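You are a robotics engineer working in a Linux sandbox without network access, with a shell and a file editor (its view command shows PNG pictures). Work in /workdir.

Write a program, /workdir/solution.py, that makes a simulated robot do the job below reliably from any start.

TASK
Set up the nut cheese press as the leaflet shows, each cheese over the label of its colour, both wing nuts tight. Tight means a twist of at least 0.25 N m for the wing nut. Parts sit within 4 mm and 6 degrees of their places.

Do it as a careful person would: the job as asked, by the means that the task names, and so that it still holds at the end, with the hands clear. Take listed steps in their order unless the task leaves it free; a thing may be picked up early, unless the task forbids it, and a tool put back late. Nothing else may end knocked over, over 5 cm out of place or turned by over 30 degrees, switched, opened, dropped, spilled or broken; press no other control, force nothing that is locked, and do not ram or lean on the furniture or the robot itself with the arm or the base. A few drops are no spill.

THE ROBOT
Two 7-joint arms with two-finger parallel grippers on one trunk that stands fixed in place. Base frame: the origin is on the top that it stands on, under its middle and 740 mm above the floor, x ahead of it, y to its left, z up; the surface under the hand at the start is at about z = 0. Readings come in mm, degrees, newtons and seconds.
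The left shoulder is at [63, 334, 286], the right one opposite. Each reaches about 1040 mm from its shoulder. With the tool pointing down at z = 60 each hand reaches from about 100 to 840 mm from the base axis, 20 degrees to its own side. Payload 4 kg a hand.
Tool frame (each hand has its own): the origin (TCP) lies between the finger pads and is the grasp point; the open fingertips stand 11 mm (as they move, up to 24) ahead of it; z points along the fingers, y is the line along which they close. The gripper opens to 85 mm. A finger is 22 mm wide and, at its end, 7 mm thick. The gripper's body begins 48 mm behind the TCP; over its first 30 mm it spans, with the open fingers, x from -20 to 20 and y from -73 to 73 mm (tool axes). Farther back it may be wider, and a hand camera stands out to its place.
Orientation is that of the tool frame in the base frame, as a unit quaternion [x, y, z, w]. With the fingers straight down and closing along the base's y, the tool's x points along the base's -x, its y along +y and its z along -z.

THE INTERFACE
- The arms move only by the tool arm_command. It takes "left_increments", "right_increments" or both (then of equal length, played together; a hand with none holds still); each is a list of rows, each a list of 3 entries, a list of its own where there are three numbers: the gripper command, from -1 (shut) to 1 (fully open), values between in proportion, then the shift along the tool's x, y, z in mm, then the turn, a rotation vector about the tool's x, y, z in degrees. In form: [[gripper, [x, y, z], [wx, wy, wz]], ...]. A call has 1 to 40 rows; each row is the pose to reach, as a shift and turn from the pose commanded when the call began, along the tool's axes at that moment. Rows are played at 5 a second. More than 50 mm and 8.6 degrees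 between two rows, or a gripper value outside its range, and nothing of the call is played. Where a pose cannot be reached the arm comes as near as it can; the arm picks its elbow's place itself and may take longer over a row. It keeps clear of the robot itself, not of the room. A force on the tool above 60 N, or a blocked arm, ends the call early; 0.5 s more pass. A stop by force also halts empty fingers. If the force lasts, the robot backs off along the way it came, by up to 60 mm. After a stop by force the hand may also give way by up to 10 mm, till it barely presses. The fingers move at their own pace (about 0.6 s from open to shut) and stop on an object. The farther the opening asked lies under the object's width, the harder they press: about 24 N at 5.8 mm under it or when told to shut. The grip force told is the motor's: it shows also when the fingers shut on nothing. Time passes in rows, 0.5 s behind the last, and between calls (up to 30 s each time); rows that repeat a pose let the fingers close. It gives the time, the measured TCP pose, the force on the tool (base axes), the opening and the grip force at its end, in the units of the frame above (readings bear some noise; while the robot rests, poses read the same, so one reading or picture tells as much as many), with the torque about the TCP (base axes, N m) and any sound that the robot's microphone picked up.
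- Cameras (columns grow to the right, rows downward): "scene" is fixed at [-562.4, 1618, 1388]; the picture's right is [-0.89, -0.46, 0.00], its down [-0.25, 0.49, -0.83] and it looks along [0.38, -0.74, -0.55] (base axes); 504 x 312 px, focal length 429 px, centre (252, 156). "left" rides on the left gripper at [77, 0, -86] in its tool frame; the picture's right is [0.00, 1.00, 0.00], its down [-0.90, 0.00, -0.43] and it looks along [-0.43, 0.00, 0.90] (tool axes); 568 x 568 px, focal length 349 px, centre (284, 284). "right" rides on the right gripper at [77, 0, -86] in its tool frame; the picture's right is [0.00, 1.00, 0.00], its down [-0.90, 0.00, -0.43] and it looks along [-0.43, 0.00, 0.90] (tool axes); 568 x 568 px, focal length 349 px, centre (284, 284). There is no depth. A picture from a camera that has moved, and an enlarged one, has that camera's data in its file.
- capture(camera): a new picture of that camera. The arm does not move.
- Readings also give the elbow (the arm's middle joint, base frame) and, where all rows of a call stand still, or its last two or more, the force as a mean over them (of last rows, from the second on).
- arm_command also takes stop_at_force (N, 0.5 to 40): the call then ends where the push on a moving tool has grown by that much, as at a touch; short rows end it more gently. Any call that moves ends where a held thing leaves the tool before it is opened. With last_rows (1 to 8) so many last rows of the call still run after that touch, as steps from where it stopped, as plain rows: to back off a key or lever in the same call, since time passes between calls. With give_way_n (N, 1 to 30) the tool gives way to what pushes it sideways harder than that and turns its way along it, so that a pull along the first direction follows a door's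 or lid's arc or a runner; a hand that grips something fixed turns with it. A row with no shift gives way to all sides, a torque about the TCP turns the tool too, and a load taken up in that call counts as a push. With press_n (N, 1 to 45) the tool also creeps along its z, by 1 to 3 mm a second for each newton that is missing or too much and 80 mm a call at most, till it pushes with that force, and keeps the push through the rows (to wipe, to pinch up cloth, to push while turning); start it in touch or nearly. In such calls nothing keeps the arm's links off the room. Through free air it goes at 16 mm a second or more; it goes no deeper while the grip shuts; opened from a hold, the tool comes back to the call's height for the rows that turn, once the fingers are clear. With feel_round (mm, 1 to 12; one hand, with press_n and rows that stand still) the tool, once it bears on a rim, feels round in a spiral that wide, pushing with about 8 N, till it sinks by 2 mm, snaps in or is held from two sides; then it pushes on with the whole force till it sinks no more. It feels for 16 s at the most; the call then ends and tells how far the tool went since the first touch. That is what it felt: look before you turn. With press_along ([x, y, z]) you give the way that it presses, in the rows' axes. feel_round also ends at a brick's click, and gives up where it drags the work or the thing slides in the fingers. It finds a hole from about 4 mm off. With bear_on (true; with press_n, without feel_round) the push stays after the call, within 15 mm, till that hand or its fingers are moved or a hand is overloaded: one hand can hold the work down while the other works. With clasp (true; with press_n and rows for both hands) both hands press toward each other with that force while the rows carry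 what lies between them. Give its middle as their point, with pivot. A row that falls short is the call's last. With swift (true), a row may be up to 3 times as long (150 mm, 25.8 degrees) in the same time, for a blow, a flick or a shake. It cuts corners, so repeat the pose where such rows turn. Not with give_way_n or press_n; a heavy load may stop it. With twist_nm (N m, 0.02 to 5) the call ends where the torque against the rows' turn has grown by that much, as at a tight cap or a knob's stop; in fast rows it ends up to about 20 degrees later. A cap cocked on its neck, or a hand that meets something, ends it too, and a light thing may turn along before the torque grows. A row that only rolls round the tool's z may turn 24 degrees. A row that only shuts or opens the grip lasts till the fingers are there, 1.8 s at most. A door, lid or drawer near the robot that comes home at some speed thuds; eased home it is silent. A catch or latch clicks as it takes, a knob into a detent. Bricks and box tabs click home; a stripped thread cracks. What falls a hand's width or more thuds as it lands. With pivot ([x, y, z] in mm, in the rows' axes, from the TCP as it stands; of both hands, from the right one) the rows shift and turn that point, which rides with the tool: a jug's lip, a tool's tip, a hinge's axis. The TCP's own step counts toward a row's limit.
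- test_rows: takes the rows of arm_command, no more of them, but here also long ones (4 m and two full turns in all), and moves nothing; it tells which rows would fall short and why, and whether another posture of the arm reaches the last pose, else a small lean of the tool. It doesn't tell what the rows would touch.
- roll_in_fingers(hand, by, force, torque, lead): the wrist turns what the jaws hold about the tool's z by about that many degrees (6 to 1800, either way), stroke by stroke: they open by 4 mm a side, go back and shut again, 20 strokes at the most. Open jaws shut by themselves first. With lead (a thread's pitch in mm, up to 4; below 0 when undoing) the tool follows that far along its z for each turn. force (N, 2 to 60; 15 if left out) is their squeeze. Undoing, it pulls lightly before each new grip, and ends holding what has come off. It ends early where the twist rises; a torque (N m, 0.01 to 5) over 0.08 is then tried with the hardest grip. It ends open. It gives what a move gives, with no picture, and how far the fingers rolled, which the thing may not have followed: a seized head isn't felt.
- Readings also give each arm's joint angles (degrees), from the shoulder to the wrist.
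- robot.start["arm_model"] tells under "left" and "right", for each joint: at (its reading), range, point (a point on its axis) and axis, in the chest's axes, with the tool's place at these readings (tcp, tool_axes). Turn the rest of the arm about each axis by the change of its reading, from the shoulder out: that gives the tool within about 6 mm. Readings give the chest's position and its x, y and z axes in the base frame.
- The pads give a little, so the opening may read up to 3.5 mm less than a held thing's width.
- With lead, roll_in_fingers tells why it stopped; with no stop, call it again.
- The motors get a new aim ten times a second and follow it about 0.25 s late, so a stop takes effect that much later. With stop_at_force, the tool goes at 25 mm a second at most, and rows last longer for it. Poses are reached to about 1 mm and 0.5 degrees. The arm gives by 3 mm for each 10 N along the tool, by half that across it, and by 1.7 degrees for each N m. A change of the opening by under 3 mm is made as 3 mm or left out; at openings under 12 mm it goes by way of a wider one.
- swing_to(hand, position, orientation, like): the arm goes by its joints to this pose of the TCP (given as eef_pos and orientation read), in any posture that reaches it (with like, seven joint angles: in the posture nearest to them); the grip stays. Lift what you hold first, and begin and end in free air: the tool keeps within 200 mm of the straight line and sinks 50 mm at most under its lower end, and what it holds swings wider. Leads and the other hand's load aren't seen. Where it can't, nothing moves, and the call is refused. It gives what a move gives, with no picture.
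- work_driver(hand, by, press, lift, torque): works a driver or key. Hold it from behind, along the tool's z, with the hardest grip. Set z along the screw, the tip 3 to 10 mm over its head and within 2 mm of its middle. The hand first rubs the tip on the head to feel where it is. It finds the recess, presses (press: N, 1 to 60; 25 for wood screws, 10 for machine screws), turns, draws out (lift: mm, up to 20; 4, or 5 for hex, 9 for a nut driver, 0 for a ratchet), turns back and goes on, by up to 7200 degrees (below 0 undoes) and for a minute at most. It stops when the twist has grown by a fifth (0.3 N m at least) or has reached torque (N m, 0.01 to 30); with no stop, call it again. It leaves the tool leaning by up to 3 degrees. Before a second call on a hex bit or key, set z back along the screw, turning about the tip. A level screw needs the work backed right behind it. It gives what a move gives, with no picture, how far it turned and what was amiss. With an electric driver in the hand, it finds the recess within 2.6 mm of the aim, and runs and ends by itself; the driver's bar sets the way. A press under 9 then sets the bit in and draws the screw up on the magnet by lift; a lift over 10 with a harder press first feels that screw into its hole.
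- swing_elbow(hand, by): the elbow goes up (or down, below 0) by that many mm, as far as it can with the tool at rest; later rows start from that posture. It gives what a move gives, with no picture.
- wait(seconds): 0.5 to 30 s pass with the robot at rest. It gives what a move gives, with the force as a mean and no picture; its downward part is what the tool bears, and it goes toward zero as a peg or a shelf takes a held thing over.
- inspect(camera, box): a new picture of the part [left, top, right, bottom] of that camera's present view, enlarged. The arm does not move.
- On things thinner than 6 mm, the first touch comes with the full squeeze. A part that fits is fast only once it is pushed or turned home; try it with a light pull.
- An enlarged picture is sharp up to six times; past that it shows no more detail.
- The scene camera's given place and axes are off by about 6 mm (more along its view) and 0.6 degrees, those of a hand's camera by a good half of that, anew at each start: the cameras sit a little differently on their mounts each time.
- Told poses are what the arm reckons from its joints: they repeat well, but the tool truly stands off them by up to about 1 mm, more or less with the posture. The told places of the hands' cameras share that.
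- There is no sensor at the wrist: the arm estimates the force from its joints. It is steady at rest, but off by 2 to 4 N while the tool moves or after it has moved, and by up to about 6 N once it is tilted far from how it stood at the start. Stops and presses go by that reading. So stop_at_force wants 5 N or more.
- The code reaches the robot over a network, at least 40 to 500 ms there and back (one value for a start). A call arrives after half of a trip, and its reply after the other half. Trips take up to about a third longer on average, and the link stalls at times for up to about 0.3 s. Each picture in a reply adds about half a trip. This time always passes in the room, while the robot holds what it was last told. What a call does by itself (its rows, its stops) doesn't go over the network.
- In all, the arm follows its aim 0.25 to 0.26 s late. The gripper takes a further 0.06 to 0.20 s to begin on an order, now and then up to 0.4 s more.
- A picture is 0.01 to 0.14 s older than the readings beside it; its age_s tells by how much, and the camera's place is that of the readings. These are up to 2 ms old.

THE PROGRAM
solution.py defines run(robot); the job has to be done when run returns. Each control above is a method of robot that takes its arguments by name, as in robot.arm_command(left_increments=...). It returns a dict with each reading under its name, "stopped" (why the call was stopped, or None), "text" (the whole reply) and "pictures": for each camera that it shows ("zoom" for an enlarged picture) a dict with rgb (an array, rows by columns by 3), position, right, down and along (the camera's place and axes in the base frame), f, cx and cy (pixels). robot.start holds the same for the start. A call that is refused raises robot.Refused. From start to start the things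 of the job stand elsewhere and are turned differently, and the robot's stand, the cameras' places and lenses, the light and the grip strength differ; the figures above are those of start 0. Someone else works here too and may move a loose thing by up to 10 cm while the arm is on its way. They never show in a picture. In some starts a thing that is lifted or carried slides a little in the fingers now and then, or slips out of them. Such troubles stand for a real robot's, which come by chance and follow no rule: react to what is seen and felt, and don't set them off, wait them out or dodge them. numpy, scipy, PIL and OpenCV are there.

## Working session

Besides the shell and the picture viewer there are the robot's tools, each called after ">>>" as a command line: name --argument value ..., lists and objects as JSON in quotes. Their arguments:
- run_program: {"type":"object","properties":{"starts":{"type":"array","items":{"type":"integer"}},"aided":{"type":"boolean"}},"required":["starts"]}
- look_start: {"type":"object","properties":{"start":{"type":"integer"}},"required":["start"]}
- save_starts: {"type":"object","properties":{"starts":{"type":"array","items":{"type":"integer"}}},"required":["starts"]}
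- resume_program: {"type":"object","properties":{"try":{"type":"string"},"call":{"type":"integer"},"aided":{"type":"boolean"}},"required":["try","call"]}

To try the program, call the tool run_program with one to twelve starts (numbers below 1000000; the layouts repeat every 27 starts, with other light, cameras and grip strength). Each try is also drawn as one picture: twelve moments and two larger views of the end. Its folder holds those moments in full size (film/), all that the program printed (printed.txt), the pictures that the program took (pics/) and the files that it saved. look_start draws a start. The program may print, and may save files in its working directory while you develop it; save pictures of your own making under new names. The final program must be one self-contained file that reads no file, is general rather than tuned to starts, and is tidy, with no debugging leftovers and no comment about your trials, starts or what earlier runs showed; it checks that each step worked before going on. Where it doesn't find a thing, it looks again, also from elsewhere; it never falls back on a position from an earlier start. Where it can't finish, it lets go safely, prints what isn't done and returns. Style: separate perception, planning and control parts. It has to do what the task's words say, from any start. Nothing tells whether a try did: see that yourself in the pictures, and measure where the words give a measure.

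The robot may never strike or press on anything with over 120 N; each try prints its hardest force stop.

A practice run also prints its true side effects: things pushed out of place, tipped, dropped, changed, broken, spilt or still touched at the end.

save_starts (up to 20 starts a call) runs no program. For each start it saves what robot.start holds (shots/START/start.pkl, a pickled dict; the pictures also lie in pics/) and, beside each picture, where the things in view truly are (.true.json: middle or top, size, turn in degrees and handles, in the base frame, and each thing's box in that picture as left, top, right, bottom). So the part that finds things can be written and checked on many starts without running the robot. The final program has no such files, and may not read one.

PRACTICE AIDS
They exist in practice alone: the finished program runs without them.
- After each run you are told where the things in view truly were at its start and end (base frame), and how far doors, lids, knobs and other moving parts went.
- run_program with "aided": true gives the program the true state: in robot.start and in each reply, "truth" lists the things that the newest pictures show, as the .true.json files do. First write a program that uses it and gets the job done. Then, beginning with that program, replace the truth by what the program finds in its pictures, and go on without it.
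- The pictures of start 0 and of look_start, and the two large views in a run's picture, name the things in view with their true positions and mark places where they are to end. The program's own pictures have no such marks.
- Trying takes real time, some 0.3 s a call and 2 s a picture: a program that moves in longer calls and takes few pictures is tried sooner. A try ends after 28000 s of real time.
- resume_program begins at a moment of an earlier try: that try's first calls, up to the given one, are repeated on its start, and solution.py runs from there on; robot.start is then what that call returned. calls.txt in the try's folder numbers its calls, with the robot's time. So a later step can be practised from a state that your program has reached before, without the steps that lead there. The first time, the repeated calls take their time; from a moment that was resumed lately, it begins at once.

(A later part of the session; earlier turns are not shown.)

```bash
cd /workdir; grep -v "peak\| find \|fallen" runs/025_start25/log.txt | sed -n '300,470p' | cut -c1-220
```

```text
#211    r t=500.4 n=9 [ 333.6 -146.5  212.6  165.1   -0.2    0.1] e [-0.84 -1.01  1.16] [-0.1  0.   0. ] w 23.20 0.00 F [-0.5  0.4 -0.5] Tz -0.09 sw 0 q7 -47 
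#211 DRILL spring 7 [ 333.29 -146.49  195.9 ]
#211 MISHAP DRILL drop of the spring
#212    r t=501.9 n=3 [ 333.4 -146.5  242.4  165.1   -0.1    0. ] e [-1.04 -1.01  0.96] [ 0.  -0.1  0. ] w 26.50 0.20 F [-0.1 -0.2  0.2] Tz -0.08 sw 0 q7 -47 
#213    r t=504.2 n=6 [ 357.8 -147.3  215.4  180.1   -0.1    0.2] e [-0.49 -0.81  0.1 ] [-0.1  0.2  0.1] w 85.30 0.10 F [ 1.1  0.  -0.3] Tz -0.02 sw 1 q7 -29 
#215    r t=509.0 n=16 [ 320.1 -169.3  215.6   60.     0.    -0.3] e [-0.69 -1.16  0.3 ] [ 0.  -0.3  0. ] w 85.30 0.10 F [ 0.8 -0.1  0.4] Tz -0.02 sw 2 q7 -148 
#216 check spring 0.09 [ 1.66 -4.18  3.3 ] 1.46 | err [-164.6  -50.4  126.5] tilt 90
#217    r t=524.6 n=5 [ 319.9 -168.6  316.3   60.3   -0.1   11.8] e [-0.89 -0.46  1.  ] [-0.  -0.2  0.3] w 85.30 0.00 F [ 0.4 -1.4 -0.3] Tz -0.04 sw 4 q7 -141 
#219    r t=529.6 n=17 [ 357.3 -147.4  315.5  180.5   -0.1    0.3] e [-0.99 -0.91  0.2 ] [-0.1  0.3  0.5] w 85.30 0.10 F [ 1.  -1.4  0.6] Tz 0.00 sw 0 q7 -29 
#220 check spring 0.10 [ 1.86 -3.9   2.5 ] 1.23 | err [-164.   -50.   125.7] tilt 90
#221    r t=559.3 n=12 [ 475.2 -440.2  199.7  180.2   -0.     0.3] e [ 0.2 -0.2 -0.3] [0.  0.3 0.2] w 85.30 0.00 F [-0.6  0.8 -0.3] Tz 0.04 sw 12 q7 28 
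#223    r t=564.2 n=16 [ 436.6 -462.2  200.    60.2    0.2    0.3] e [-0.9  -0.55  0.  ] [0.2 0.3 0.2] w 85.30 0.10 F [ 0.4  0.  -0.4] Tz 0.01 sw 29 q7 -71 
#224 elbow 11.61
#226    r t=586.0 n=6 [ 436.9 -241.7  200.    60.3   -0.     0.3] e [-0.6  -0.05  0.  ] [-0.   0.3  0.3] w 85.30 0.10 F [ 0.3 -1.6  1.3] Tz -0.06 sw 8 q7 -122 
#228    r t=591.0 n=16 [ 474.6 -220.6  200.7  180.1   -0.    -0. ] e [-0.4 -0.6  0.7] [-0.  -0.   0.1] w 85.30 0.10 F [-0.5 -0.2  0.4] Tz -0.09 sw -1 q7 -14 
#229 check spring 0.06 [-0.75  3.69 -1.93] 0.49 | err [-166.9  -42.2  121.3] tilt 90
#229 sought spring 0.62 [509.83 -89.61   7.85] 90.00 | err [-1.2  0.4 -0.2] tilt 90
#229 grasp spring inf False
#229 grasp spring inf False
#229 grasp  inf False
#229 grasp  43.51 [466.84 -21.82  31.69 207.61 -21.66   8.51]
#229 grasp  16.55 [465.71 -25.57  26.83 240.   -15.59   9.  ]
#229 grasp  17.75 [462.   -24.57  26.83 270.   -18.    -0.  ]
#229 grasp  18.95 [458.29 -25.57  26.83 300.   -15.59  -9.  ]
#229 grasp  inf False
#229 grasp  inf False
#229 grasp  inf False
#229 grasp  28.47 [462.89 -43.24  31.69  57.61  23.01   3.46]
#229 grasp  14.75 [462.   -39.43  26.83  90.    18.    -0.  ]
#229 grasp  14.15 [465.71 -38.43  26.83 120.    15.59   9.  ]
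#229 grasp  20.13 [471.55 -37.51  28.3  330.    13.5   23.38]
#229 grasp  22.91 [473.02  40.    28.3  360.    -0.    27.  ]
#229 grasp  43.51 [466.84  50.18  31.69 207.61 -21.66   8.51]
#229 grasp  16.55 [465.71  46.43  26.83 240.   -15.59   9.  ]
#229 grasp  17.75 [462.    47.43  26.83 270.   -18.    -0.  ]
#229 grasp  18.95 [458.29  46.43  26.83 300.   -15.59  -9.  ]
#229 grasp  inf False
#229 grasp  inf False
#229 grasp  inf False
#229 grasp  28.47 [462.89  28.76  31.69  57.61  23.01   3.46]
#229 grasp  14.75 [462.    32.57  26.83  90.    18.    -0.  ]
#229 grasp spring 24.59 [503.87 -85.84  32.61 219.07  -6.15 -16.32]
#230    r t=624.5 n=10 [502.4 -86.1  92.8 219.3  -6.4 -16.2] e [-1.47 -0.26  0.19] [-0.3  0.1  0.1] w 31.60 0.00 F [-1.1 -0.9  0.9] Tz 0.01 sw -2 q7 -20 
#231 follow spring 0.47 [498.16 -97.83   7.85] [-0.46  0.5   0.  ] | err [-1.2  0.4 -0.2] tilt 90 125.25
#232    r t=626.8 n=1 [504.2 -85.2  58.9 216.7  -6.9 -16. ] e [-1.24  0.14  0.47] [-0.1  0.   0.4] w 31.60 0.10 F [-0.3 -0.7  1.6] Tz 0.10 sw 0 q7 -24 
#233    r t=629.0 n=6 [504.1 -85.6  32.2 216.7  -6.8 -16.1] e [-1.11  0.14  0.06] [ 0.  -0.   0.4] w 31.60 0.00 F [-0.5  0.5 -0.5] Tz -0.01 sw 2 q7 -26 stop_at_force
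#234    r t=630.5 n=1 [504.3 -85.5  33.  216.7  -6.8 -16.1] e [-0.91  0.24  0.86] [ 0.  -0.   0.4] w 15.10 10.20 F [-0.9  0.   0.3] Tz -0.01 sw 2 q7 -26 
#235 held spring 0.53 [-0.61 -0.83  1.07] [ 7.09 -1.9  -0.03] | err [-1.9 -0.5 -1.5] tilt 90
#236    r t=633.8 n=8 [498.8 -80.7  53.5 219.5  -4.4 -15.3] e [ 38.44 -43.77   1.94] [-14.1  -5.2 -22.4] w 11.60 0.10 F [ 0.8 -0.8  0.8] Tz -0.08 sw -1 q7 -22  stopped in row 3 (right hand): the held thing left the tool;
#236 MISHAP stopped in row 3 (right hand): the held thing left the tool; the commanded pose is now the measured one
#237    r t=635.5 n=3 [499.1 -81.8  84.  219.4  -4.3 -15.2] e [ 0.3 -1.1  0.5] [ 0.1  0.  -0.1] w 25.70 0.00 F [ 0.3 -0.9 -0.9] Tz -0.01 sw -2 q7 -19 
#238    r t=637.8 n=6 [524.8 -71.3 159.3 210.1   0.1   0.1] e [-0.14 -0.1   0.36] [0.1 0.1 0.1] w 85.30 0.10 F [ 1.2 -0.6 -0.5] Tz -0.11 sw -9 q7 -5 
#240    r t=642.7 n=16 [ 503.1 -108.7  159.4   89.9    0.2   -0.1] e [-0.19 -0.    0.46] [ 0.2 -0.1 -0.1] w 85.30 0.10 F [ 1.  -0.9 -0.7] Tz -0.03 sw 11 q7 -105 
#241 sought spring 0.62 [510.25 -89.17   7.89] 90.00 | err [-0.8 -0.2 -0.1] tilt 90
#242    r t=666.7 n=3 [ 510.3 -114.6  152.4   90.1    0.2    0. ] e [ 0.05 -0.43 -0.23] [0.2 0.  0.1] w 85.30 0.00 F [-0.5 -0.7  0.9] Tz 0.05 sw 11 q7 -104 
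#244    r t=671.6 n=16 [531.8 -77.2 152.9 209.9   0.1   0.1] e [-0.1  -0.53  0.27] [ 0.1  0.1 -0.1] w 85.30 0.10 F [-0.5 -2.1 -0.6] Tz -0.06 sw -9 q7 -4 
#245 sought spring 0.63 [509.66 -89.81   7.85] 90.00 | err [-1.3 -0.8 -0.2] tilt 90
#245 grasp spring inf False
#245 grasp spring inf False
#245 grasp  inf False
#245 grasp  43.51 [466.84 -21.82  31.69 207.61 -21.66   8.51]
#245 grasp  16.55 [465.71 -25.57  26.83 240.   -15.59   9.  ]
#245 grasp  17.75 [462.   -24.57  26.83 270.   -18.    -0.  ]
#245 grasp  18.95 [458.29 -25.57  26.83 300.   -15.59  -9.  ]
#245 grasp  inf False
#245 grasp  inf False
#245 grasp  inf False
#245 grasp  28.47 [462.89 -43.24  31.69  57.61  23.01   3.46]
#245 grasp  14.75 [462.   -39.43  26.83  90.    18.    -0.  ]
#245 grasp  14.15 [465.71 -38.43  26.83 120.    15.59   9.  ]
#245 grasp  20.13 [471.55 -37.51  28.3  330.    13.5   23.38]
#245 grasp  22.91 [473.02  40.    28.3  360.    -0.    27.  ]
#245 grasp  43.51 [466.84  50.18  31.69 207.61 -21.66   8.51]
#245 grasp  16.55 [465.71  46.43  26.83 240.   -15.59   9.  ]
#245 grasp  17.75 [462.    47.43  26.83 270.   -18.    -0.  ]
#245 grasp  18.95 [458.29  46.43  26.83 300.   -15.59  -9.  ]
#245 grasp  inf False
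#245 grasp  inf False
#245 grasp  inf False
#245 grasp  28.47 [462.89  28.76  31.69  57.61  23.01   3.46]
#245 grasp  14.75 [462.    32.57  26.83  90.    18.    -0.  ]
#245 grasp spring 22.07 [503.8  -85.89  32.61 217.58  -6.57 -16.15]
#246    r t=704.4 n=6 [504.  -85.8  92.4 217.4  -6.6 -16.3] e [ 0.2   0.09 -0.21] [ 0.  -0.2 -0.1] w 32.40 0.10 F [ 0.5 -1.1  0.9] Tz 0.06 sw -1 q7 -22 
#247 follow spring 0.47 [497.59 -97.66   7.85] [-0.65  0.58  0.  ] | err [-1.8 -0.6 -0.2] tilt 90 124.79
#248    r t=706.5 n=1 [503.2 -85.8  59.7 216.   -7.2 -15.9] e [-0.09 -0.24  0.87] [-0.2  0.1 -0.2] w 32.40 0.10 F [-0.8  0.5  0.4] Tz 0.01 sw 0 q7 -25 
#249    r t=708.6 n=6 [503.4 -85.7  31.6 216.   -7.2 -15.9] e [-0.18 -0.46 -0.14] [-0.2  0.1 -0.2] w 32.40 0.00 F [-0.1 -1.1  0.1] Tz 0.09 sw 1 q7 -27 stop_at_force
#250    r t=710.5 n=1 [503.5 -85.7  32.1 216.   -7.2 -15.9] e [-0.08 -0.46  0.36] [-0.2  0.1 -0.2] w 15.70 14.90 F [ 0.1 -0.8  0.2] Tz 0.10 sw 1 q7 -27 
#251 held spring 0.51 [-0.47 -0.87  1.17] [ 6.96 -1.87  0.  ] | err [-1.3 -0.3 -1.6] tilt 90
#252    r t=714.5 n=6 [457.1 -35.3  50.4 210.    8.2 -14. ] e [-0.58  0.25 -0.29] [ 0.2 -0.1  0. ] w 15.70 14.20 F [ 0.7  0.9 -0.1] Tz -0.09 sw -4 q7 -28 
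#253    r t=716.6 n=5 [457.8 -36.1  34.8 210.    8.1 -13.9] e [ 0.12 -0.55  4.11] [ 0.2  0.1 -0. ] w 15.70 14.10 F [0.5 0.4 0.9] Tz -0.09 sw -3 q7 -28 stop_at_force stopped in row 5 (right hand): the force on the tool ch
#254    r t=718.6 n=4 [457.9 -36.2  89.4 209.8   8.  -13.9] e [ 0.22 -0.65 -0.4 ] [ 0.1  0.  -0.2] w 25.70 0.10 F [-0.2 -0.3  0.5] Tz -0.04 sw -6 q7 -25 
#255    r t=720.8 n=6 [483.6 -20.4 152.4 209.9   0.1   0.3] e [-0.14 -0.43 -0.59] [ 0.1  0.3 -0.1] w 85.30 0.00 F [-0.5 -0.5  0.7] Tz -0.05 sw -9 q7 -13 
#257    r t=725.7 n=16 [462.  -57.5 153.1  90.    0.2  -0.2] e [-0.09 -0.03  0.11] [ 0.2 -0.2  0. ] w 85.30 0.10 F [-1.1 -0.8 -0.7] Tz 0.00 sw 10 q7 -113 
#258 sought spring 0.63 [462.19 -30.77   7.91] 90.00 | err [-0.8 -0.8 -0.1] tilt 90
#258 grasp spring inf False
#258 grasp spring 31.75 [466.4  -19.65  31.45 207.79 -23.88   7.11]
#259    r t=754.9 n=20 [466.6 -20.2  90.5 208.  -24.    7.1] e [ 0.2  -0.55 -0.95] [-0.1  0.1  0.2] w 32.10 0.00 F [-0.3 -1.2  0.5] Tz -0.07 sw -6 q7 -22 
#260 follow spring 0.64 [449.69 -37.61   7.91] [-0.28  0.39  0.  ] | err [-1.  -0.5 -0.1] tilt 90 120.21
#261    r t=757.0 n=1 [467.  -19.   58.1 207.4 -24.    7.2] e [ 0.96 -0.19 -0.3 ] [-0.2 -0.   0.2] w 32.10 0.10 F [-0.4  0.1  0.4] Tz -0.05 sw -6 q7 -24 
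#262    r t=759.2 n=6 [465.6 -19.8  31.5 207.4 -23.9   7.3] e [ 0.32 -0.62 -0.25] [-0.  -0.   0.1] w 32.10 0.10 F [-0.3  0.   0.3] Tz -0.13 sw -5 q7 -24 stop_at_force
#263    r t=760.6 n=1 [465.3 -18.9  33.1 207.4 -23.9   7.3] e [0.02 0.28 1.35] [-0.  -0.   0.1] w 15.10 8.90 F [0.3 1.  2.2] Tz -0.18 sw -5 q7 -24 
#264 held spring 0.56 [-0.41 -0.43  0.8 ] [-0.29  0.08 -0.  ] | err [-1.7 -0.6 -0.8] tilt 90
#265    r t=763.8 n=24 [464.9 -21.1  51.6 204.  -24.5   7. ] e [ 8.18 63.55  3.61] [15.9 79.8 73.8] w 11.90 0.00 F [-1.3 -0.3 -1.5] Tz 0.00 sw -5 q7 -27  stopped in row 3 (right hand): the held thing left the tool; the c
#265 MISHAP stopped in row 3 (right hand): the held thing left the tool; the commanded pose is now the measured one
#266    r t=765.6 n=3 [464.8 -21.1  82.  204.  -24.6   6.8] e [-0.1  0.   0.4] [-0.1 -0.1  0. ] w 25.90 0.00 F [-1.3  0.3  1.3] Tz 0.03 sw -5 q7 -26 
#267    r t=768.3 n=8 [483.7 -21.  159.5 210.    0.1  -0.2] e [ 1.   -0.44  0.91] [ 0.1 -0.2  0. ] w 85.30 0.10 F [ 1.3 -2.3  1. ] Tz -0.04 sw -8 q7 -12 
#269    r t=773.2 n=16 [461.  -58.2 158.7  90.   -0.    0. ] e [-0.05 -0.14  0.11] [-0.  0.  0.] w 85.30 0.00 F [-0.2  0.   1.9] Tz 0.00 sw 10 q7 -113 
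#270 sought spring 0.63 [461.26 -32.03   7.87] 90.00 | err [-0.7 -0.  -0.1] tilt 90
#271    r t=794.2 n=1 [461.2 -57.1 153.2  90.2  -0.    0. ] e [-0.06 -0.07  0.58] [-0.   0.   0.2] w 85.30 0.00 F [-0.3 -1.7  1.6] Tz 0.06 sw 10 q7 -113 
#273    r t=799.1 n=16 [483.  -19.6 152.4 210.1  -0.3   0.1] e [ 0.09 -0.07 -0.22] [-0.3  0.1  0.1] w 85.30 0.20 F [ 1.  -1.4  1.1] Tz -0.09 sw -8 q7 -12 
#274 sought spring 0.63 [461.46 -31.97   7.87] 90.00 | err [-0.5  0.  -0.1] tilt 90
#274 grasp spring inf False
#274 grasp spring 38.34 [466.47 -22.08  31.8  207.72 -20.99   8.88]
#275    r t=823.1 n=7 [466.5 -22.3  92.1 207.6 -20.9   9. ] e [ 0.03 -0.22  0.3 ] [ 0.1  0.1 -0.1] w 31.60 0.10 F [ 0.8 -1.4 -0.3] Tz -0.10 sw -6 q7 -20 
#276 follow spring 0.65 [448.74 -38.81   7.87] [-0.42  0.26  0.  ] | err [-1.   0.3 -0.1] tilt 90 120.05
#277    r t=825.3 n=1 [465.8 -21.9  57.  208.  -21.3   8.6] e [-0.2  -0.32 -0.5 ] [-0.2 -0.2  0.1] w 31.60 0.10 F [-0.1 -0.6  1.6] Tz -0.14 sw -6 q7 -21 
#278    r t=827.4 n=6 [466.3 -21.8  32.  208.  -21.3   8.6] e [ 0.08 -0.31 -0.3 ] [-0.2 -0.2  0.1] w 31.60 0.20 F [-0.5 -1.8  1.6] Tz -0.10 sw -6 q7 -22 stop_at_force
#279    r t=828.9 n=1 [466.4 -21.8  32.5 208.  -21.3   8.5] e [ 0.18 -0.31  0.2 ] [-0.2 -0.3  0.1] w 15.90 15.00 F [-0.7 -2.   1.8] Tz -0.10 sw -6 q7 -22 
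#280 held spring 0.68 [-0.76 -0.1   1.28] [-0.45  0.12  0.  ] | err [-1.9 -0.4 -1.1] tilt 90
#281    r t=836.5 n=23 [456.9 -86.3  48.4 104.6 -55.  -14.3] e [ 0.25 -0.35 -0.77] [-0.  -0.2 -0.1] w 15.90 14.10 F [-2.3 -0.1  1. ] Tz 0.27 sw 32 q7 -129 
#282 elbow 13.39
#283    r t=840.8 n=5 [457.1 -85.9  31.6 104.6 -55.  -14.3] e [0.45 0.05 2.43] [-0.  -0.2 -0.1] w 15.90 14.50 F [-1.3 -1.7  1.9] Tz 0.07 sw 14 q7 -142 stop_at_force stopped in row 5 (right hand): the force on the tool ch
#284    r t=842.8 n=4 [456.2 -85.9  86.6 104.6 -54.9 -14.3] e [-0.45  0.05  0.  ] [ 0.1 -0.2 -0.1] w 25.90 0.10 F [-1.3 -1.   0.7] Tz 0.16 sw 14 q7 -139 
#285    r t=846.5 n=13 [ 463.8 -133.1  155.1   90.     0.    -0.3] e [ 0.42 -0.57  0.34] [-0.  -0.3  0. ] w 85.30 0.10 F [0.6 0.5 1.5] Tz 0.03 sw 1 q7 -114 
#287    r t=851.4 n=16 [485.3 -94.8 154.4 210.1  -0.3  -0.2] e [ 0.27  0.23 -0.36] [-0.3 -0.2  0.1] w 85.30 0.10 F [0.2 0.  0.3] Tz 0.08 sw -17 q7 -14 
#288 sought spring 0.85 [ 461.69 -102.83   14.82] 0.42 | err [-0.3  0.2 -0.2] tilt 180
#288 grasp spring 57.84 [ 461.78 -102.75   31.58  210.02   -0.27    0.32]
#289    r t=856.1 n=4 [ 462.3 -102.8   91.6  209.9   -0.5    0.2] e [ 0.52 -0.05  0.02] [-0.3 -0.1 -0.1] w 30.50 0.00 F [-0.9 -1.2  0.1] Tz 0.03 sw -16 q7 -18 
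#290 follow spring 0.78 [ 461.65 -102.72    0.62] [0.05 0.17 0.  ] | err [-0.3  0.3 -0.2] tilt 180 0.02
#291    r t=858.0 n=1 [ 462.  -102.2   57.2  209.9   -0.5    0.2] e [ 0.69  0.33 -0.36] [-0.3 -0.1 -0.2] w 30.50 0.00 F [ 0.4 -1.9  0.4] Tz 0.07 sw -16 q7 -19 
#292    r t=860.3 n=6 [ 460.9 -103.1   31.7  209.9   -0.5    0.2] e [-0.23 -0.2  -0.24] [-0.3 -0.1 -0.2] w 30.50 0.20 F [ 0.5 -0.9  1.7] Tz 0.16 sw -15 q7 -20 stop_at_force
#293    r t=861.6 n=1 [ 461.1 -103.1   31.9  209.9   -0.5    0.2] e [-0.03 -0.2  -0.04] [-0.3 -0.1 -0.2] w 15.70 14.80 F [ 0.6 -1.   1.9] Tz 0.16 sw -15 q7 -20 
#294    r t=865.6 n=10 [ 339.6 -150.1  211.6  195.1   -0.4   -0.2] e [ 0.18 -0.4  -0.24] [-0.2 -0.1  0.1] w 15.70 14.90 F [ 0.9 -0.4 -1.2] Tz 0.02 sw -8 q7 -26 
#295 held spring 0.58 [-0.88 -0.09  0.86] [-0.4  0.7 -0. ] | err [-1.3 -0.1 -1.3] tilt 179
#295 rod 0.65 [-0.08  0.13  0.  ] [ 344.87 -135.8     0.  ]
#296    r t=868.5 n=1 [ 345.1 -135.   204.5  195.1   -0.4   -0.2] e [ 0.3   0.26 -0.36] [-0.2 -0.1  0.1] w 15.70 14.80 F [-0.9 -0.9  1.2] Tz 0.03 sw -9 q7 -29 
#297    r t=869.6 n=1 [ 344.5 -135.8  193.   195.1   -0.4   -0.2] e [-0.17  0.13  0.01] [-0.2 -0.1  0.1] w 15.70 14.90 F [-1.  -0.5 -0.2] Tz 0.09 sw -9 q7 -30 
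#297 entry [  0.47   0.14 -43.87] -75.12
#298    r t=872.9 n=10 [ 344.8 -135.7  149.4  195.1   -0.4   -0.2] e [-0.34  0.09  2.28] [-0.2 -0.1  0.1] w 15.70 14.60 F [-0.1 -1.9 -0.2] Tz 0.05 sw -11 q7 -33 stop_at_force stopped in row 10 (right hand): the force on 
#298 seat spring [ 0.17  0.04 -2.27] [-0.1 -1.9 -0.2]
#299    r t=874.8 n=4 [ 344.8 -136.   205.5  195.1   -0.4   -0.3] e [-0.34 -0.21  1.1 ] [-0.1 -0.3  0.1] w 25.90 0.10 F [ 1.7 -1.5 -1.1] Tz 0.00 sw -9 q7 -28 
#300 check spring 0.68 [ 0.05 -0.35  0.24] 1.01 | err [-0.9 -0.  -1.6] tilt 180
#300 ===== spring
#300 grasp spring 57.50 [ 417.22 -269.38   34.96  195.     -0.      0.  ]
#301    r t=879.8 n=8 [ 417.6 -269.9   94.7  195.1   -0.1    0.1] e [ 0.38 -0.52 -0.26] [-0.1  0.1  0.1] w 30.00 0.10 F [ 0.3 -1.7 -0.8] Tz 0.04 sw -9 q7 -8 
#302 follow spring 0.74 [ 417.42 -269.87    4.  ] [ 0.2  -0.48  0.  ] | err [-0.6  0.1 -0.8] tilt 0 0.00
#303    r t=881.9 n=1 [ 416.9 -269.    61.8  195.1   -0.1    0.1] e [-0.14  0.35  0.58] [-0.1  0.1  0.1] w 30.00 0.00 F [-0.5 -1.   0.6] Tz 0.10 sw -9 q7 -10 
#304    r t=884.0 n=6 [ 417.6 -270.7   34.8  195.1   -0.1    0.1] e [ 0.05 -0.48  0.42] [-0.1  0.1  0.1] w 30.00 0.10 F [0.4 0.1 0. ] Tz 0.02 sw -8 q7 -11 stop_at_force
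#305    r t=885.5 n=1 [ 417.4 -270.7   34.5  195.1   -0.1    0.1] e [-0.15 -0.48  0.12] [-0.1  0.1  0.1] w 15.90 13.70 F [ 0.4 -0.1 -0.1] Tz 0.01 sw -8 q7 -11 
#306    r t=891.7 n=15 [374.8  58.3 176.6 195.1   0.   -0.1] e [ 0.16  0.31 -0.08] [ 0.1 -0.2 -0.1] w 23.20 0.00 F [0.2 0.3 1.3] Tz -0.01 sw -10 q7 -43 
#306 DRILL spring 13 [375.09  58.37 160.3 ]
#306 MISHAP DRILL drop of the spring
#307    r t=893.3 n=3 [374.4  57.1 207.3 195.1  -0.1  -0. ] e [-0.24 -0.89  0.62] [ 0.  -0.1 -0.1] w 26.50 0.00 F [ 1.1  0.2 -0.1] Tz -0.11 sw -10 q7 -43 
#308    r t=895.4 n=5 [397.6  71.  202.8 210.1  -0.1   0.1] e [ 0.86  0.13 -0.63] [-0.1  0.1  0.1] w 84.80 0.10 F [ 1.2 -1.4  0.4] Tz -0.02 sw -13 q7 -28 
#310    r t=900.2 n=16 [375.3  33.1 203.3  90.    0.1  -0.2] e [ 0.21 -0.27 -0.13] [ 0.1 -0.2  0. ] w 84.80 0.10 F [ 0.3 -1.1 -0.9] Tz -0.11 sw 4 q7 -134 
#311 check spring 0.06 [2.57 4.35 0.38] 1.91 | err [-31.2  45.4  79.6] tilt 3
#311 sought spring 0.71 [377.02  55.41  51.63] 2.98 | err [-1.   0.4 -0.4] tilt 3
#311 grasp spring inf False
#311 grasp spring inf False
#311 grasp spring inf False
#311 grasp spring inf False
#311 MISHAP the fingers have no room at the spring
#312    r t=920.4 n=2 [377.7  30.2 166.9  90.2   0.1  -0.2] e [ 0.68 -0.21 -0.31] [ 0.1 -0.2  0.2] w 84.80 0.10 F [ 0.8 -1.   0.4] Tz -0.01 sw 4 q7 -133 
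#314    r t=925.2 n=16 [399.   68.1 167.2 209.9  -0.    0.1] e [ 0.33  0.19 -0.01] [-0.   0.1 -0.1] w 84.80 0.00 F [ 0.3 -0.3 -1. ] Tz -0.06 sw -15 q7 -31 
#315 check spring 0.06 [-1.59  3.51 -2.34] 0.74 | err [ -2.8 235.8  -4.1] tilt 180
#315 sought spring 0.69 [377.16  55.3   51.  ] 3.47 | err [ 31.2 191.3 -82. ] tilt 180
#315 grasp spring inf False
#315 grasp spring inf False
#315 grasp spring inf False
#315 grasp spring inf False
#315 MISHAP the fingers have no room at the spring
```

```bash
cd /workdir; grep -v "peak\| find \|fallen" runs/025_start26/log.txt | tail -130 | head -60 | cut -c1-220; grep -n "DRILL\|MISHAP" runs/025_start26/log.txt | cut -c1-200
```

```text
#333    r t=821.9 n=1 [ 447.6 -280.    70.3  155.5    0.1    0.1] e [-1.37  0.01 -0.12] [0.1 0.1 0.1] w 26.40 0.00 F [ 0.9 -0.9  1.3] Tz -0.10 sw 2 q7 -26 
#334    r t=823.8 n=6 [ 448.5 -279.3   44.3  155.6    0.2   -0. ] e [-0.98  0.18 -0.48] [ 0.2 -0.   0.2] w 26.40 0.00 F [ 0.3 -0.6  1.1] Tz 0.07 sw 1 q7 -26 stop_at_force
#335    r t=825.2 n=1 [ 448.5 -279.3   44.5  155.5    0.2   -0. ] e [-0.98  0.18 -0.28] [ 0.2 -0.   0.1] w 4.00 21.00 F [ 0.2 -0.4  1. ] Tz 0.07 sw 1 q7 -26 
#335 MISHAP the fingers missed the wing nut
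#336    r t=826.7 n=3 [ 448.7 -279.4   74.8  155.6    0.2   -0. ] e [-0.78  0.08  0.02] [ 0.2 -0.   0.2] w 26.80 0.00 F [ 1.2 -0.5 -1. ] Tz -0.25 sw 2 q7 -26 
#337    r t=828.7 n=5 [ 468.7 -291.8  154.3  150.1    0.4    0. ] e [-1.06  0.17 -0.49] [0.4 0.  0.1] w 85.20 0.00 F [ 1.1 -0.4 -0.4] Tz -0.08 sw 2 q7 -30 
#339    r t=833.2 n=16 [ 425.6 -292.3  155.3   29.8    0.2   -0.2] e [-0.86 -0.33  0.51] [ 0.2 -0.2 -0.2] w 85.20 0.00 F [ 1.2 -1.3  0.1] Tz -0.03 sw 15 q7 -136 
#340 sought wing nut 0.62 [ 450.23 -276.13   14.78] 0.68 
#341    r t=864.6 n=1 [ 427.3 -288.4  155.3   30.     0.1   -0.1] e [-1.28  0.23  0.37] [ 0.1 -0.1  0. ] w 85.20 0.00 F [ 0.3 -1.8  0.7] Tz -0.16 sw 15 q7 -136 
#343    r t=869.0 n=16 [ 471.5 -288.6  155.1  150.3   -0.1   -0.1] e [-0.38  0.03  0.17] [-0.1 -0.1  0.3] w 85.20 0.10 F [0.8 0.1 1.1] Tz -0.16 sw 2 q7 -31 
#344 sought wing nut 0.63 [ 450.49 -276.18   14.59] 0.48 
#344 grasp wing nut inf False
#344 grasp wing nut inf False
#344 grasp wing nut inf False
#344 grasp wing nut 8.22 [ 450.42 -275.94   44.88  155.08   -0.46   -0.13]
#345    r t=901.5 n=4 [ 449.3 -275.6  104.5  155.    -0.4   -0. ] e [-1.12  0.34 -0.38] [ 0.1  0.1 -0. ] w 26.80 0.10 F [0.8 0.5 1.1] Tz 0.03 sw 2 q7 -29 
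#346 follow wing nut 0.63 [ 449.9  -275.86    4.22] [-0.61  0.41  0.  ]  155.43
#347    r t=903.4 n=1 [ 450.1 -276.5   71.8  155.5   -0.4   -0. ] e [-0.84 -0.63  0.54] [0.1 0.1 0. ] w 26.80 0.00 F [-0.2 -0.9  0.4] Tz -0.10 sw 2 q7 -28 
#348    r t=905.4 n=6 [ 449.5 -274.3   44.5  155.5   -0.4   -0. ] e [-1.15  0.59  0.16] [0.1 0.1 0. ] w 26.80 0.10 F [ 0.3 -1.6  1.3] Tz -0.14 sw 2 q7 -28 stop_at_force
#349    r t=906.8 n=1 [ 449.5 -274.6   44.8  155.5   -0.4   -0. ] e [-1.15  0.29  0.46] [0.1 0.1 0. ] w 4.00 21.70 F [ 0.3 -2.2  1.5] Tz -0.23 sw 2 q7 -28 
#349 MISHAP the fingers missed the wing nut
#350    r t=908.4 n=3 [ 450.  -274.6   74.4  155.5   -0.4   -0.2] e [-0.65  0.29  0.06] [ 0.1 -0.   0. ] w 26.80 0.00 F [ 1.3 -0.6 -1.4] Tz -0.17 sw 2 q7 -28 
#351    r t=910.4 n=5 [ 471.1 -288.1  155.9  150.1   -0.1   -0.1] e [-0.43  0.17  1.04] [-0.1 -0.1  0.1] w 85.20 0.00 F [-0.1 -1.1 -0.9] Tz -0.14 sw 2 q7 -31 
#353    r t=914.8 n=16 [ 427.8 -288.2  155.2   29.8    0.1   -0.2] e [-0.43  0.07  0.34] [ 0.1 -0.2 -0.2] w 85.20 0.00 F [ 1.5 -1.1 -0.8] Tz -0.06 sw 15 q7 -136 
#354 sought wing nut 0.60 [ 450.68 -275.36   14.45] 1.18 
#355    r t=946.1 n=1 [ 428.4 -287.6  155.    30.     0.2   -0.2] e [-0.63  0.26  0.18] [ 0.2 -0.2  0. ] w 85.20 0.00 F [ 1.  -1.3 -0.9] Tz -0.02 sw 15 q7 -136 
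#357    r t=950.6 n=16 [ 471.4 -287.9  155.   149.9   -0.1    0.1] e [-0.93 -0.04  0.18] [-0.1  0.1 -0.1] w 85.20 0.00 F [ 1.   0.  -0.3] Tz -0.16 sw 2 q7 -32 
#358 sought wing nut 0.62 [ 450.67 -275.5    14.77] 0.91 
#358 grasp wing nut inf False
#358 grasp wing nut inf False
#358 grasp wing nut inf False
#358 grasp wing nut 8.26 [ 450.43 -275.08   45.06  154.89   -0.8    -0.44]
#359    r t=982.6 n=4 [ 449.4 -275.   104.9  154.7   -0.8   -0.4] e [-1.03  0.08 -0.16] [ 0.   0.  -0.2] w 26.80 0.00 F [0.4 0.  0.7] Tz -0.04 sw 2 q7 -30 
#360 follow wing nut 0.61 [ 450.49 -275.2     4.41] [-0.26  0.44  0.  ]  155.11
#361    r t=984.4 n=1 [ 450.  -274.9   71.1  155.    -0.8   -0.4] e [-1.2  -0.19 -0.13] [ 0.   0.  -0.2] w 26.80 0.10 F [ 1.3 -0.5 -0.2] Tz 0.04 sw 2 q7 -29 
#362    r t=986.3 n=6 [ 450.4 -274.6   45.3  155.2   -0.8   -0.4] e [-0.98 -0.15  0.11] [ 0.   0.  -0.1] w 26.80 0.10 F [ 0.7 -0.1  0.3] Tz 0.07 sw 2 q7 -29 stop_at_force
#363    r t=987.5 n=1 [ 450.5 -274.7   45.6  155.2   -0.8   -0.5] e [-0.88 -0.25  0.41] [-0.  -0.1 -0.1] w 0.80 17.60 F [ 0.6 -0.4  0.7] Tz 0.07 sw 2 q7 -29 
#363 MISHAP the fingers missed the wing nut
#364    r t=989.2 n=3 [ 450.3 -274.    75.   155.2   -0.8   -0.5] e [-1.08  0.45 -0.19] [-0.  -0.1 -0.1] w 26.80 0.10 F [ 0.8 -0.4 -0.8] Tz -0.10 sw 2 q7 -29 
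#365    r t=991.2 n=5 [ 471.5 -288.   155.5  150.    -0.1    0. ] e [-0.56 -0.44  0.58] [-0.1  0.  -0. ] w 85.20 0.10 F [ 0.7 -0.1  0.4] Tz -0.09 sw 2 q7 -31 
#367    r t=995.7 n=16 [ 427.5 -287.9  155.1   30.     0.2   -0.2] e [-1.26 -0.34  0.18] [ 0.2 -0.2  0. ] w 85.20 0.00 F [1.2 0.8 0.2] Tz -0.20 sw 14 q7 -137 
#368 sought wing nut 0.58 [ 451.22 -275.54   14.62] 0.56 
#369    r t=1027.0 n=1 [ 429.1 -287.8  155.2   30.2    0.1    0. ] e [-0.47  0.24  0.33] [0.1 0.  0.2] w 85.20 0.00 F [ 0.2  0.7 -0.4] Tz -0.01 sw 14 q7 -137 
#371    r t=1031.5 n=16 [ 471.9 -288.2  154.9  150.1   -0.1   -0.1] e [-0.97 -0.16  0.03] [-0.1 -0.1  0.1] w 85.20 0.20 F [-0.1  0.6  0.2] Tz -0.11 sw 2 q7 -32 
#372 sought wing nut 0.62 [ 451.18 -275.38   14.85] 0.68 
#372 grasp wing nut inf False
#372 grasp wing nut inf False
#372 grasp wing nut inf False
#372 grasp wing nut 8.24 [ 451.   -275.07   45.14  155.03   -0.59   -0.34]
#373    r t=1064.0 n=4 [ 449.7 -275.2  105.4  155.    -0.6   -0.5] e [-1.3  -0.13  0.26] [ 0.  -0.1  0. ] w 26.80 0.00 F [ 0.9 -0.8  1.1] Tz 0.08 sw 1 q7 -30 
#374 follow wing nut 0.57 [ 450.81 -275.02    4.48] [-0.44  0.47  0.  ]  155.23
#375    r t=1065.8 n=1 [ 451.3 -274.4   70.9  155.    -0.4   -0.4] e [-0.57  0.07  0.03] [ 0.2 -0.  -0.2] w 26.80 0.10 F [0.  0.5 0.7] Tz 0.16 sw 1 q7 -30 
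#376    r t=1067.8 n=6 [ 450.1 -274.8   44.5  155.    -0.6   -0.5] e [-1.03 -0.13 -0.61] [ 0.  -0.1 -0.2] w 26.80 0.10 F [ 0.9 -1.   1.1] Tz 0.02 sw 1 q7 -30 stop_at_force
#377    r t=1069.2 n=1 [ 450.1 -274.8   44.8  155.    -0.6   -0.5] e [-1.03 -0.13 -0.31] [ 0.  -0.1 -0.2] w 4.00 20.80 F [ 0.9 -1.   1.2] Tz -0.07 sw 1 q7 -30 
#377 MISHAP the fingers missed the wing nut
#378    r t=1070.9 n=3 [ 450.8 -274.8   75.3  155.    -0.6   -0.5] e [-0.33 -0.13  0.19] [ 0.  -0.1 -0.2] w 26.80 0.10 F [ 0.4 -0.4 -0.8] Tz -0.06 sw 1 q7 -30 
#379    r t=1072.8 n=5 [ 471.5 -287.4  155.5  149.9    0.2    0.2] e [-0.9   0.01  0.55] [ 0.2  0.2 -0.1] w 85.20 0.10 F [-0.4 -0.1 -0.9] Tz -0.03 sw 2 q7 -32 
#381    r t=1077.4 n=16 [ 428.3 -287.4  155.    29.9   -0.1   -0.1] e [-0.79  0.01  0.05] [-0.1 -0.1 -0.1] w 85.20 0.10 F [ 1.4  0.7 -0.1] Tz -0.11 sw 14 q7 -137 
#382 sought wing nut 0.62 [ 451.26 -275.13   14.88] 0.79 
#383    r t=1108.8 n=1 [ 428.4 -287.5  155.2   30.1   -0.1   -0.1] e [-1.21  0.13  0.24] [-0.1 -0.1  0.1] w 85.20 0.00 F [ 1.4  0.7 -0.1] Tz -0.08 sw 14 q7 -137 
112:#35 MISHAP the fingers missed the drain plate
351:#189 DRILL bar 8 [471.11 -74.76  81.5 ]
352:#189 MISHAP DRILL drop of the bar
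441:#220 DRILL spring 8 [ 395.45 -172.5   152.3 ]
442:#220 MISHAP DRILL drop of the spring
475:#243 DRILL spring 9 [431.08 -11.73  81.8 ]
476:#243 MISHAP DRILL drop of the spring
542:#282 DRILL wing nut 2 [ 407.27 -271.43   35.37]
543:#282 MISHAP DRILL drop of the wing nut
618:#310 DRILL wing nut 11 [ 456.84 -239.04   42.77]
619:#310 MISHAP DRILL drop of the wing nut
932:#320 MISHAP the fingers missed the wing nut
1473:#335 MISHAP the fingers missed the wing nut
2010:#349 MISHAP the fingers missed the wing nut
2548:#363 MISHAP the fingers missed the wing nut
3087:#377 MISHAP the fingers missed the wing nut
3415:#391 MISHAP the fingers missed the wing nut
3950:#405 MISHAP the fingers missed the wing nut
4495:#419 MISHAP the fingers missed the wing nut
4814:#433 MISHAP the fingers missed the wing nut
```

```bash
cd /workdir; cat /tmp/v2.py; grep -v "peak\| find \|fallen" runs/025_start26/log.txt | grep -A22 "^#310 DRILL" | cut -c1-220; python /tmp/v2.py 025_start26:315 025_start26:317 025_start26:346 025_start25:311 025_start22:115 2>&1 | tail -3
```

```text
import sys; sys.path.insert(0,'/workdir/dev')
from tools import *
ims=[]
for a in sys.argv[1:]:
    r,n=a.split(':'); v=Run(r).view(int(n)); im=v.rgb.astype(np.uint8).copy(); cv2.putText(im,a,(5,25),0,.8,(255,255,0),2); ims.append(im)
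while len(ims)>3 and len(ims)%3: ims.append(0*ims[0])
im=np.vstack([np.hstack(ims[k:k+3]) for k in range(0,len(ims),3)])
cv2.imwrite('/tmp/m.png',im[...,::-1])
#310 DRILL wing nut 11 [ 456.84 -239.04   42.77]
#310 MISHAP DRILL drop of the wing nut
#311    r t=696.3 n=3 [ 457.8 -238.7   90.   170.2    0.1   -0.5] e [-0.25  0.85  0.37] [ 0.  -0.4  0.1] w 52.40 0.10 F [ 0.8 -0.6 -1.4] Tz -0.24 sw 3 q7 -16 
#312    r t=698.2 n=5 [ 480.7 -238.9  164.5  179.9    0.     0.2] e [-1.14  0.14  0.24] [ 0.   0.2 -0.1] w 85.20 0.10 F [-0.6 -0.5 -0.7] Tz -0.26 sw 2 q7 -9 
#314    r t=702.7 n=16 [ 443.1 -260.2  164.3   59.8    0.1   -0.2] e [-1.24  0.49  0.04] [ 0.1 -0.2 -0.2] w 85.20 0.10 F [1.5 0.5 1.1] Tz -0.09 sw 14 q7 -112 
#315 sought wing nut 0.62 [ 448.4  -280.65   14.37] 0.00 
#315 grasp wing nut inf False
#315 grasp wing nut inf False
#315 grasp wing nut inf False
#315 grasp wing nut 9.96 [ 448.4  -280.65   44.66  154.77    0.      0.  ]
#316    r t=736.9 n=15 [ 448.  -280.2  104.1  154.7    0.1    0.1] e [-0.4   0.45 -0.56] [ 0.1  0.1 -0.1] w 26.80 0.00 F [ 0.4 -0.9  0.9] Tz -0.03 sw 4 q7 -24 
#317 follow wing nut 0.64 [ 447.75 -280.23    4.  ] [-0.65  0.43  0.  ]  154.92
#318    r t=738.7 n=1 [ 447.3 -280.4   71.2  154.7    0.1    0.1] e [-0.85  0.28 -0.02] [ 0.1  0.1 -0.3] w 26.80 0.00 F [ 0.5 -0.6  2. ] Tz 0.03 sw 4 q7 -23 
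#319    r t=740.6 n=6 [ 447.8 -280.3   44.5  154.7    0.1   -0. ] e [-0.8   0.21 -0.18] [ 0.1 -0.  -0.3] w 26.80 0.00 F [ 0.2 -0.3  1. ] Tz -0.05 sw 4 q7 -22 stop_at_force
#320    r t=742.0 n=1 [ 447.8 -280.2   44.7  154.7    0.2   -0.1] e [-0.8   0.31  0.02] [ 0.2 -0.  -0.3] w 4.00 21.20 F [ 0.2 -0.3  1. ] Tz -0.05 sw 4 q7 -22 
#320 MISHAP the fingers missed the wing nut
#321    r t=743.8 n=3 [ 448.4 -280.4   74.6  154.8    0.1   -0.1] e [-0.2   0.11 -0.08] [ 0.1 -0.1 -0.2] w 26.80 0.20 F [ 0.6  0.2 -0.1] Tz -0.20 sw 4 q7 -23 
#322    r t=745.6 n=5 [ 468.4 -293.2  155.3  150.2    0.1    0.1] e [-1.   -0.47  0.51] [0.1 0.1 0.2] w 85.20 0.10 F [-0.1  1.4  0.3] Tz -0.14 sw 6 q7 -26 
#324    r t=750.2 n=16 [ 425.  -292.   154.9   30.     0.2   -0.2] e [-1.1   0.73  0.11] [ 0.2 -0.2  0. ] w 85.20 0.10 F [0.6 0.7 0.3] Tz -0.16 sw 19 q7 -131 
#325 elbow 14.31
#326 sought wing nut 0.63 [ 448.47 -279.69   14.37] 0.00 
#327    r t=783.0 n=1 [ 426.1 -291.6  154.8   30.1    0.3   -0.2] e [-0.72  0.59  0.01] [ 0.3 -0.2  0.1] w 85.20 0.10 F [-0.1  0.7  0.7] Tz -0.10 sw 15 q7 -136 
#329    r t=787.6 n=16 [ 469.7 -292.5  154.7  149.9   -0.1    0.3] e [-0.42 -0.31 -0.09] [-0.1  0.3 -0.1] w 85.20 0.00 F [-0.7 -0.9  0.1] Tz -0.13 sw 2 q7 -31 
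    name,kw,r=s.calls[n-1]; side=kw['camera']; p=dict(r['pictures'][side]); p['rgb']=cv2.imdecode(p['rgb'],1); st=s.state(n)
                                 ~~^^^^^^^^^^
KeyError: 'camera'
```

```bash
cd /workdir; grep -v "peak\| find \|fallen" runs/025_start22/log.txt | sed -n '/^#10[0-9] DRILL/,/^#13[0-9] /p' | cut -c1-200 | head -50; python /tmp/v2.py 025_start26:315 025_start26:317 025_start25:311 2>&1 | tail -3
```

```text
#105 DRILL cheese 9 [303.39 -81.01 131.71]
#105 MISHAP DRILL drop of the cheese
#106    r t=219.2 n=3 [305.6 -79.3 180.8 221.4  -4.1   4.8] e [-0.19  0.23  0.68] [-0.2  0.1  0.2] w 49.80 0.00 F [-1.6 -2.7 -0.7] Tz -0.05 sw -14 q7 -17 
#107    r t=220.8 n=4 [324.8 -69.2 193.3 210.2   0.1   0.1] e [-0.24 -0.69 -0.6 ] [0.1 0.1 0.2] w 85.10 0.00 F [-1.9 -0.3 -0.2] Tz -0.04 sw -12 q7 -26 
#109    r t=224.8 n=16 [ 303.4 -106.6  193.4   90.    -0.     0.2] e [ 0.01 -0.59 -0.5 ] [-0.   0.2  0. ] w 85.10 0.00 F [ 1.  -2.3 -0.8] Tz -0.06 sw -2 q7 -134 
#110 check cheese 0.14 [-0.7   1.24  2.07] 1.52 | err [103.8   2.8  39.4] tilt 0
#110 sought cheese 0.81 [262.43 -83.52  12.  ] 0.00 | err [ 0.4 -0.5  0. ] tilt 0
#110 grasp cheese 1.24 [262.43 -83.52  30.04 134.12  -0.     0.  ]
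#111    r t=235.5 n=10 [261.5 -83.7  89.6 134.3   0.    0.4] e [-0.93 -0.18 -0.44] [0.  0.4 0.2] w 58.50 0.10 F [ 1.  -1.  -2.6] Tz 0.03 sw -7 q7 -106 
#112 follow cheese 0.79 [262.33 -83.74   0.  ] [-0.09 -0.22  0.  ] | err [ 0.3 -0.7  0. ] tilt 0 -0.88
#113    r t=236.7 n=1 [262.3 -83.8  55.7 133.8  -0.3   0.1] e [-0.96 -0.24 -0.78] [-0.3  0.1 -0.1] w 58.50 0.00 F [-1.1  0.  -1.4] Tz 0.02 sw -6 q7 -109 
#114    r t=238.4 n=6 [263.  -83.7  31.  133.8  -0.3  -0. ] e [-0.3  -0.2   0.18] [-0.3 -0.  -0.1] w 58.50 0.10 F [-0.4 -0.1 -1. ] Tz 0.04 sw -5 q7 -110 stop_at_force
#115    r t=239.6 n=1 [262.8 -83.7  31.7 133.8  -0.3  -0. ] e [-0.5  -0.2   0.88] [-0.3 -0.  -0.1] w 38.40 23.60 F [-0.7 -0.4  3.2] Tz 0.07 sw -5 q7 -110 
#115 MISHAP the fingers missed the cheese
#116    r t=241.5 n=3 [262.8 -84.1  60.7 133.8  -0.3  -0. ] e [-0.5  -0.6  -0.12] [-0.3 -0.  -0.1] w 50.50 0.00 F [-1.9 -1.4 -2.3] Tz -0.10 sw -6 q7 -108 
#117    r t=243.5 n=6 [ 275.1 -105.9  153.9  120.     0.2    0.1] e [ 0.27 -0.51 -0.1 ] [ 0.2  0.1 -0. ] w 85.10 0.00 F [ 0.  -1.7 -0.2] Tz -0.07 sw -4 q7 -110 
#119    r t=247.5 n=16 [275.5 -62.3 153.9 240.2  -0.    0.3] e [ 0.67 -0.21 -0.1 ] [-0.   0.3  0.2] w 85.10 0.10 F [-1.2 -1.4 -0.7] Tz -0.18 sw -16 q7 -10 
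#120 check cheese 0.06 [0.1  1.93 0.61] 0.19 | err [104.5   3.8  37.9] tilt 0
#120 sought cheese 0.59 [261.67 -84.21  12.  ] 0.00 | err [-0.3 -1.2  0. ] tilt 0
#120 grasp cheese 0.15 [261.67 -84.21  30.04 234.46   0.    -0.  ]
#121    r t=279.0 n=4 [261.5 -85.   90.2 234.3  -0.2   0.3] e [-0.17 -0.79  0.16] [-0.2  0.3 -0.2] w 58.50 0.00 F [-1.  -2.9 -1.4] Tz 0.10 sw -15 q7 -22 
#122 follow cheese 0.59 [261.57 -84.19   0.  ] [-0.1   0.02  0.  ] | err [-0.4 -1.2  0. ] tilt 0 9.46
#123    r t=280.3 n=1 [261.4 -83.7  55.3 234.4  -0.1   0.5] e [-0.35 -0.29 -0.58] [-0.1  0.5 -0.3] w 58.50 0.10 F [-1.7 -1.  -2.2] Tz 0.10 sw -14 q7 -26 
#124    r t=282.1 n=6 [261.6 -84.   29.8 234.4  -0.    0.3] e [-0.32 -0.1  -0.82] [-0.   0.3 -0.3] w 58.50 0.20 F [-1.1 -2.6 -0.6] Tz 0.13 sw -13 q7 -30 stop_at_force
#125    r t=283.1 n=1 [261.5 -84.   30.3 234.9  -0.    0.3] e [-0.42 -0.1  -0.32] [-0.   0.3  0.3] w 41.00 11.20 F [ 0.2 -1.2  0.3] Tz 0.11 sw -13 q7 -29 
#126    r t=285.5 n=8 [294.8 -82.8 132.8 235.1   0.1  -0.1] e [-71.8   -1.75   6.2 ] [ 0.1 -0.4 -1.6] w 40.30 0.10 F [-1.5 -2.7 -0.8] Tz 0.17 sw -16 q7 -13  stopped in row 4 (right hand): the held thi
#126 MISHAP stopped in row 4 (right hand): the held thing left the tool; the commanded pose is now the measured one
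#127    r t=286.9 n=3 [294.5 -82.8 163.6 235.1   0.1  -0.2] e [-0.3  0.   0.8] [ 0.1 -0.1  0. ] w 50.50 0.00 F [ 0.1 -1.6 -1.8] Tz -0.02 sw -15 q7 -10 
#128    r t=288.7 n=3 [306.9 -61.5 188.4 240.1  -0.1   0.1] e [-0.39 -0.31  0.23] [-0.1  0.1  0.1] w 85.10 0.10 F [-0.9 -1.1 -0.6] Tz 0.09 sw -16 q7 -5 
#130    r t=292.7 n=16 [270.2 -82.8 188.5 359.9   0.1   0.2] e [0.41 0.04 0.33] [ 0.1  0.2 -0.1] w 85.10 0.00 F [ 0.8 -0.2 -1.5] Tz -0.01 sw -37 q7 91 
```

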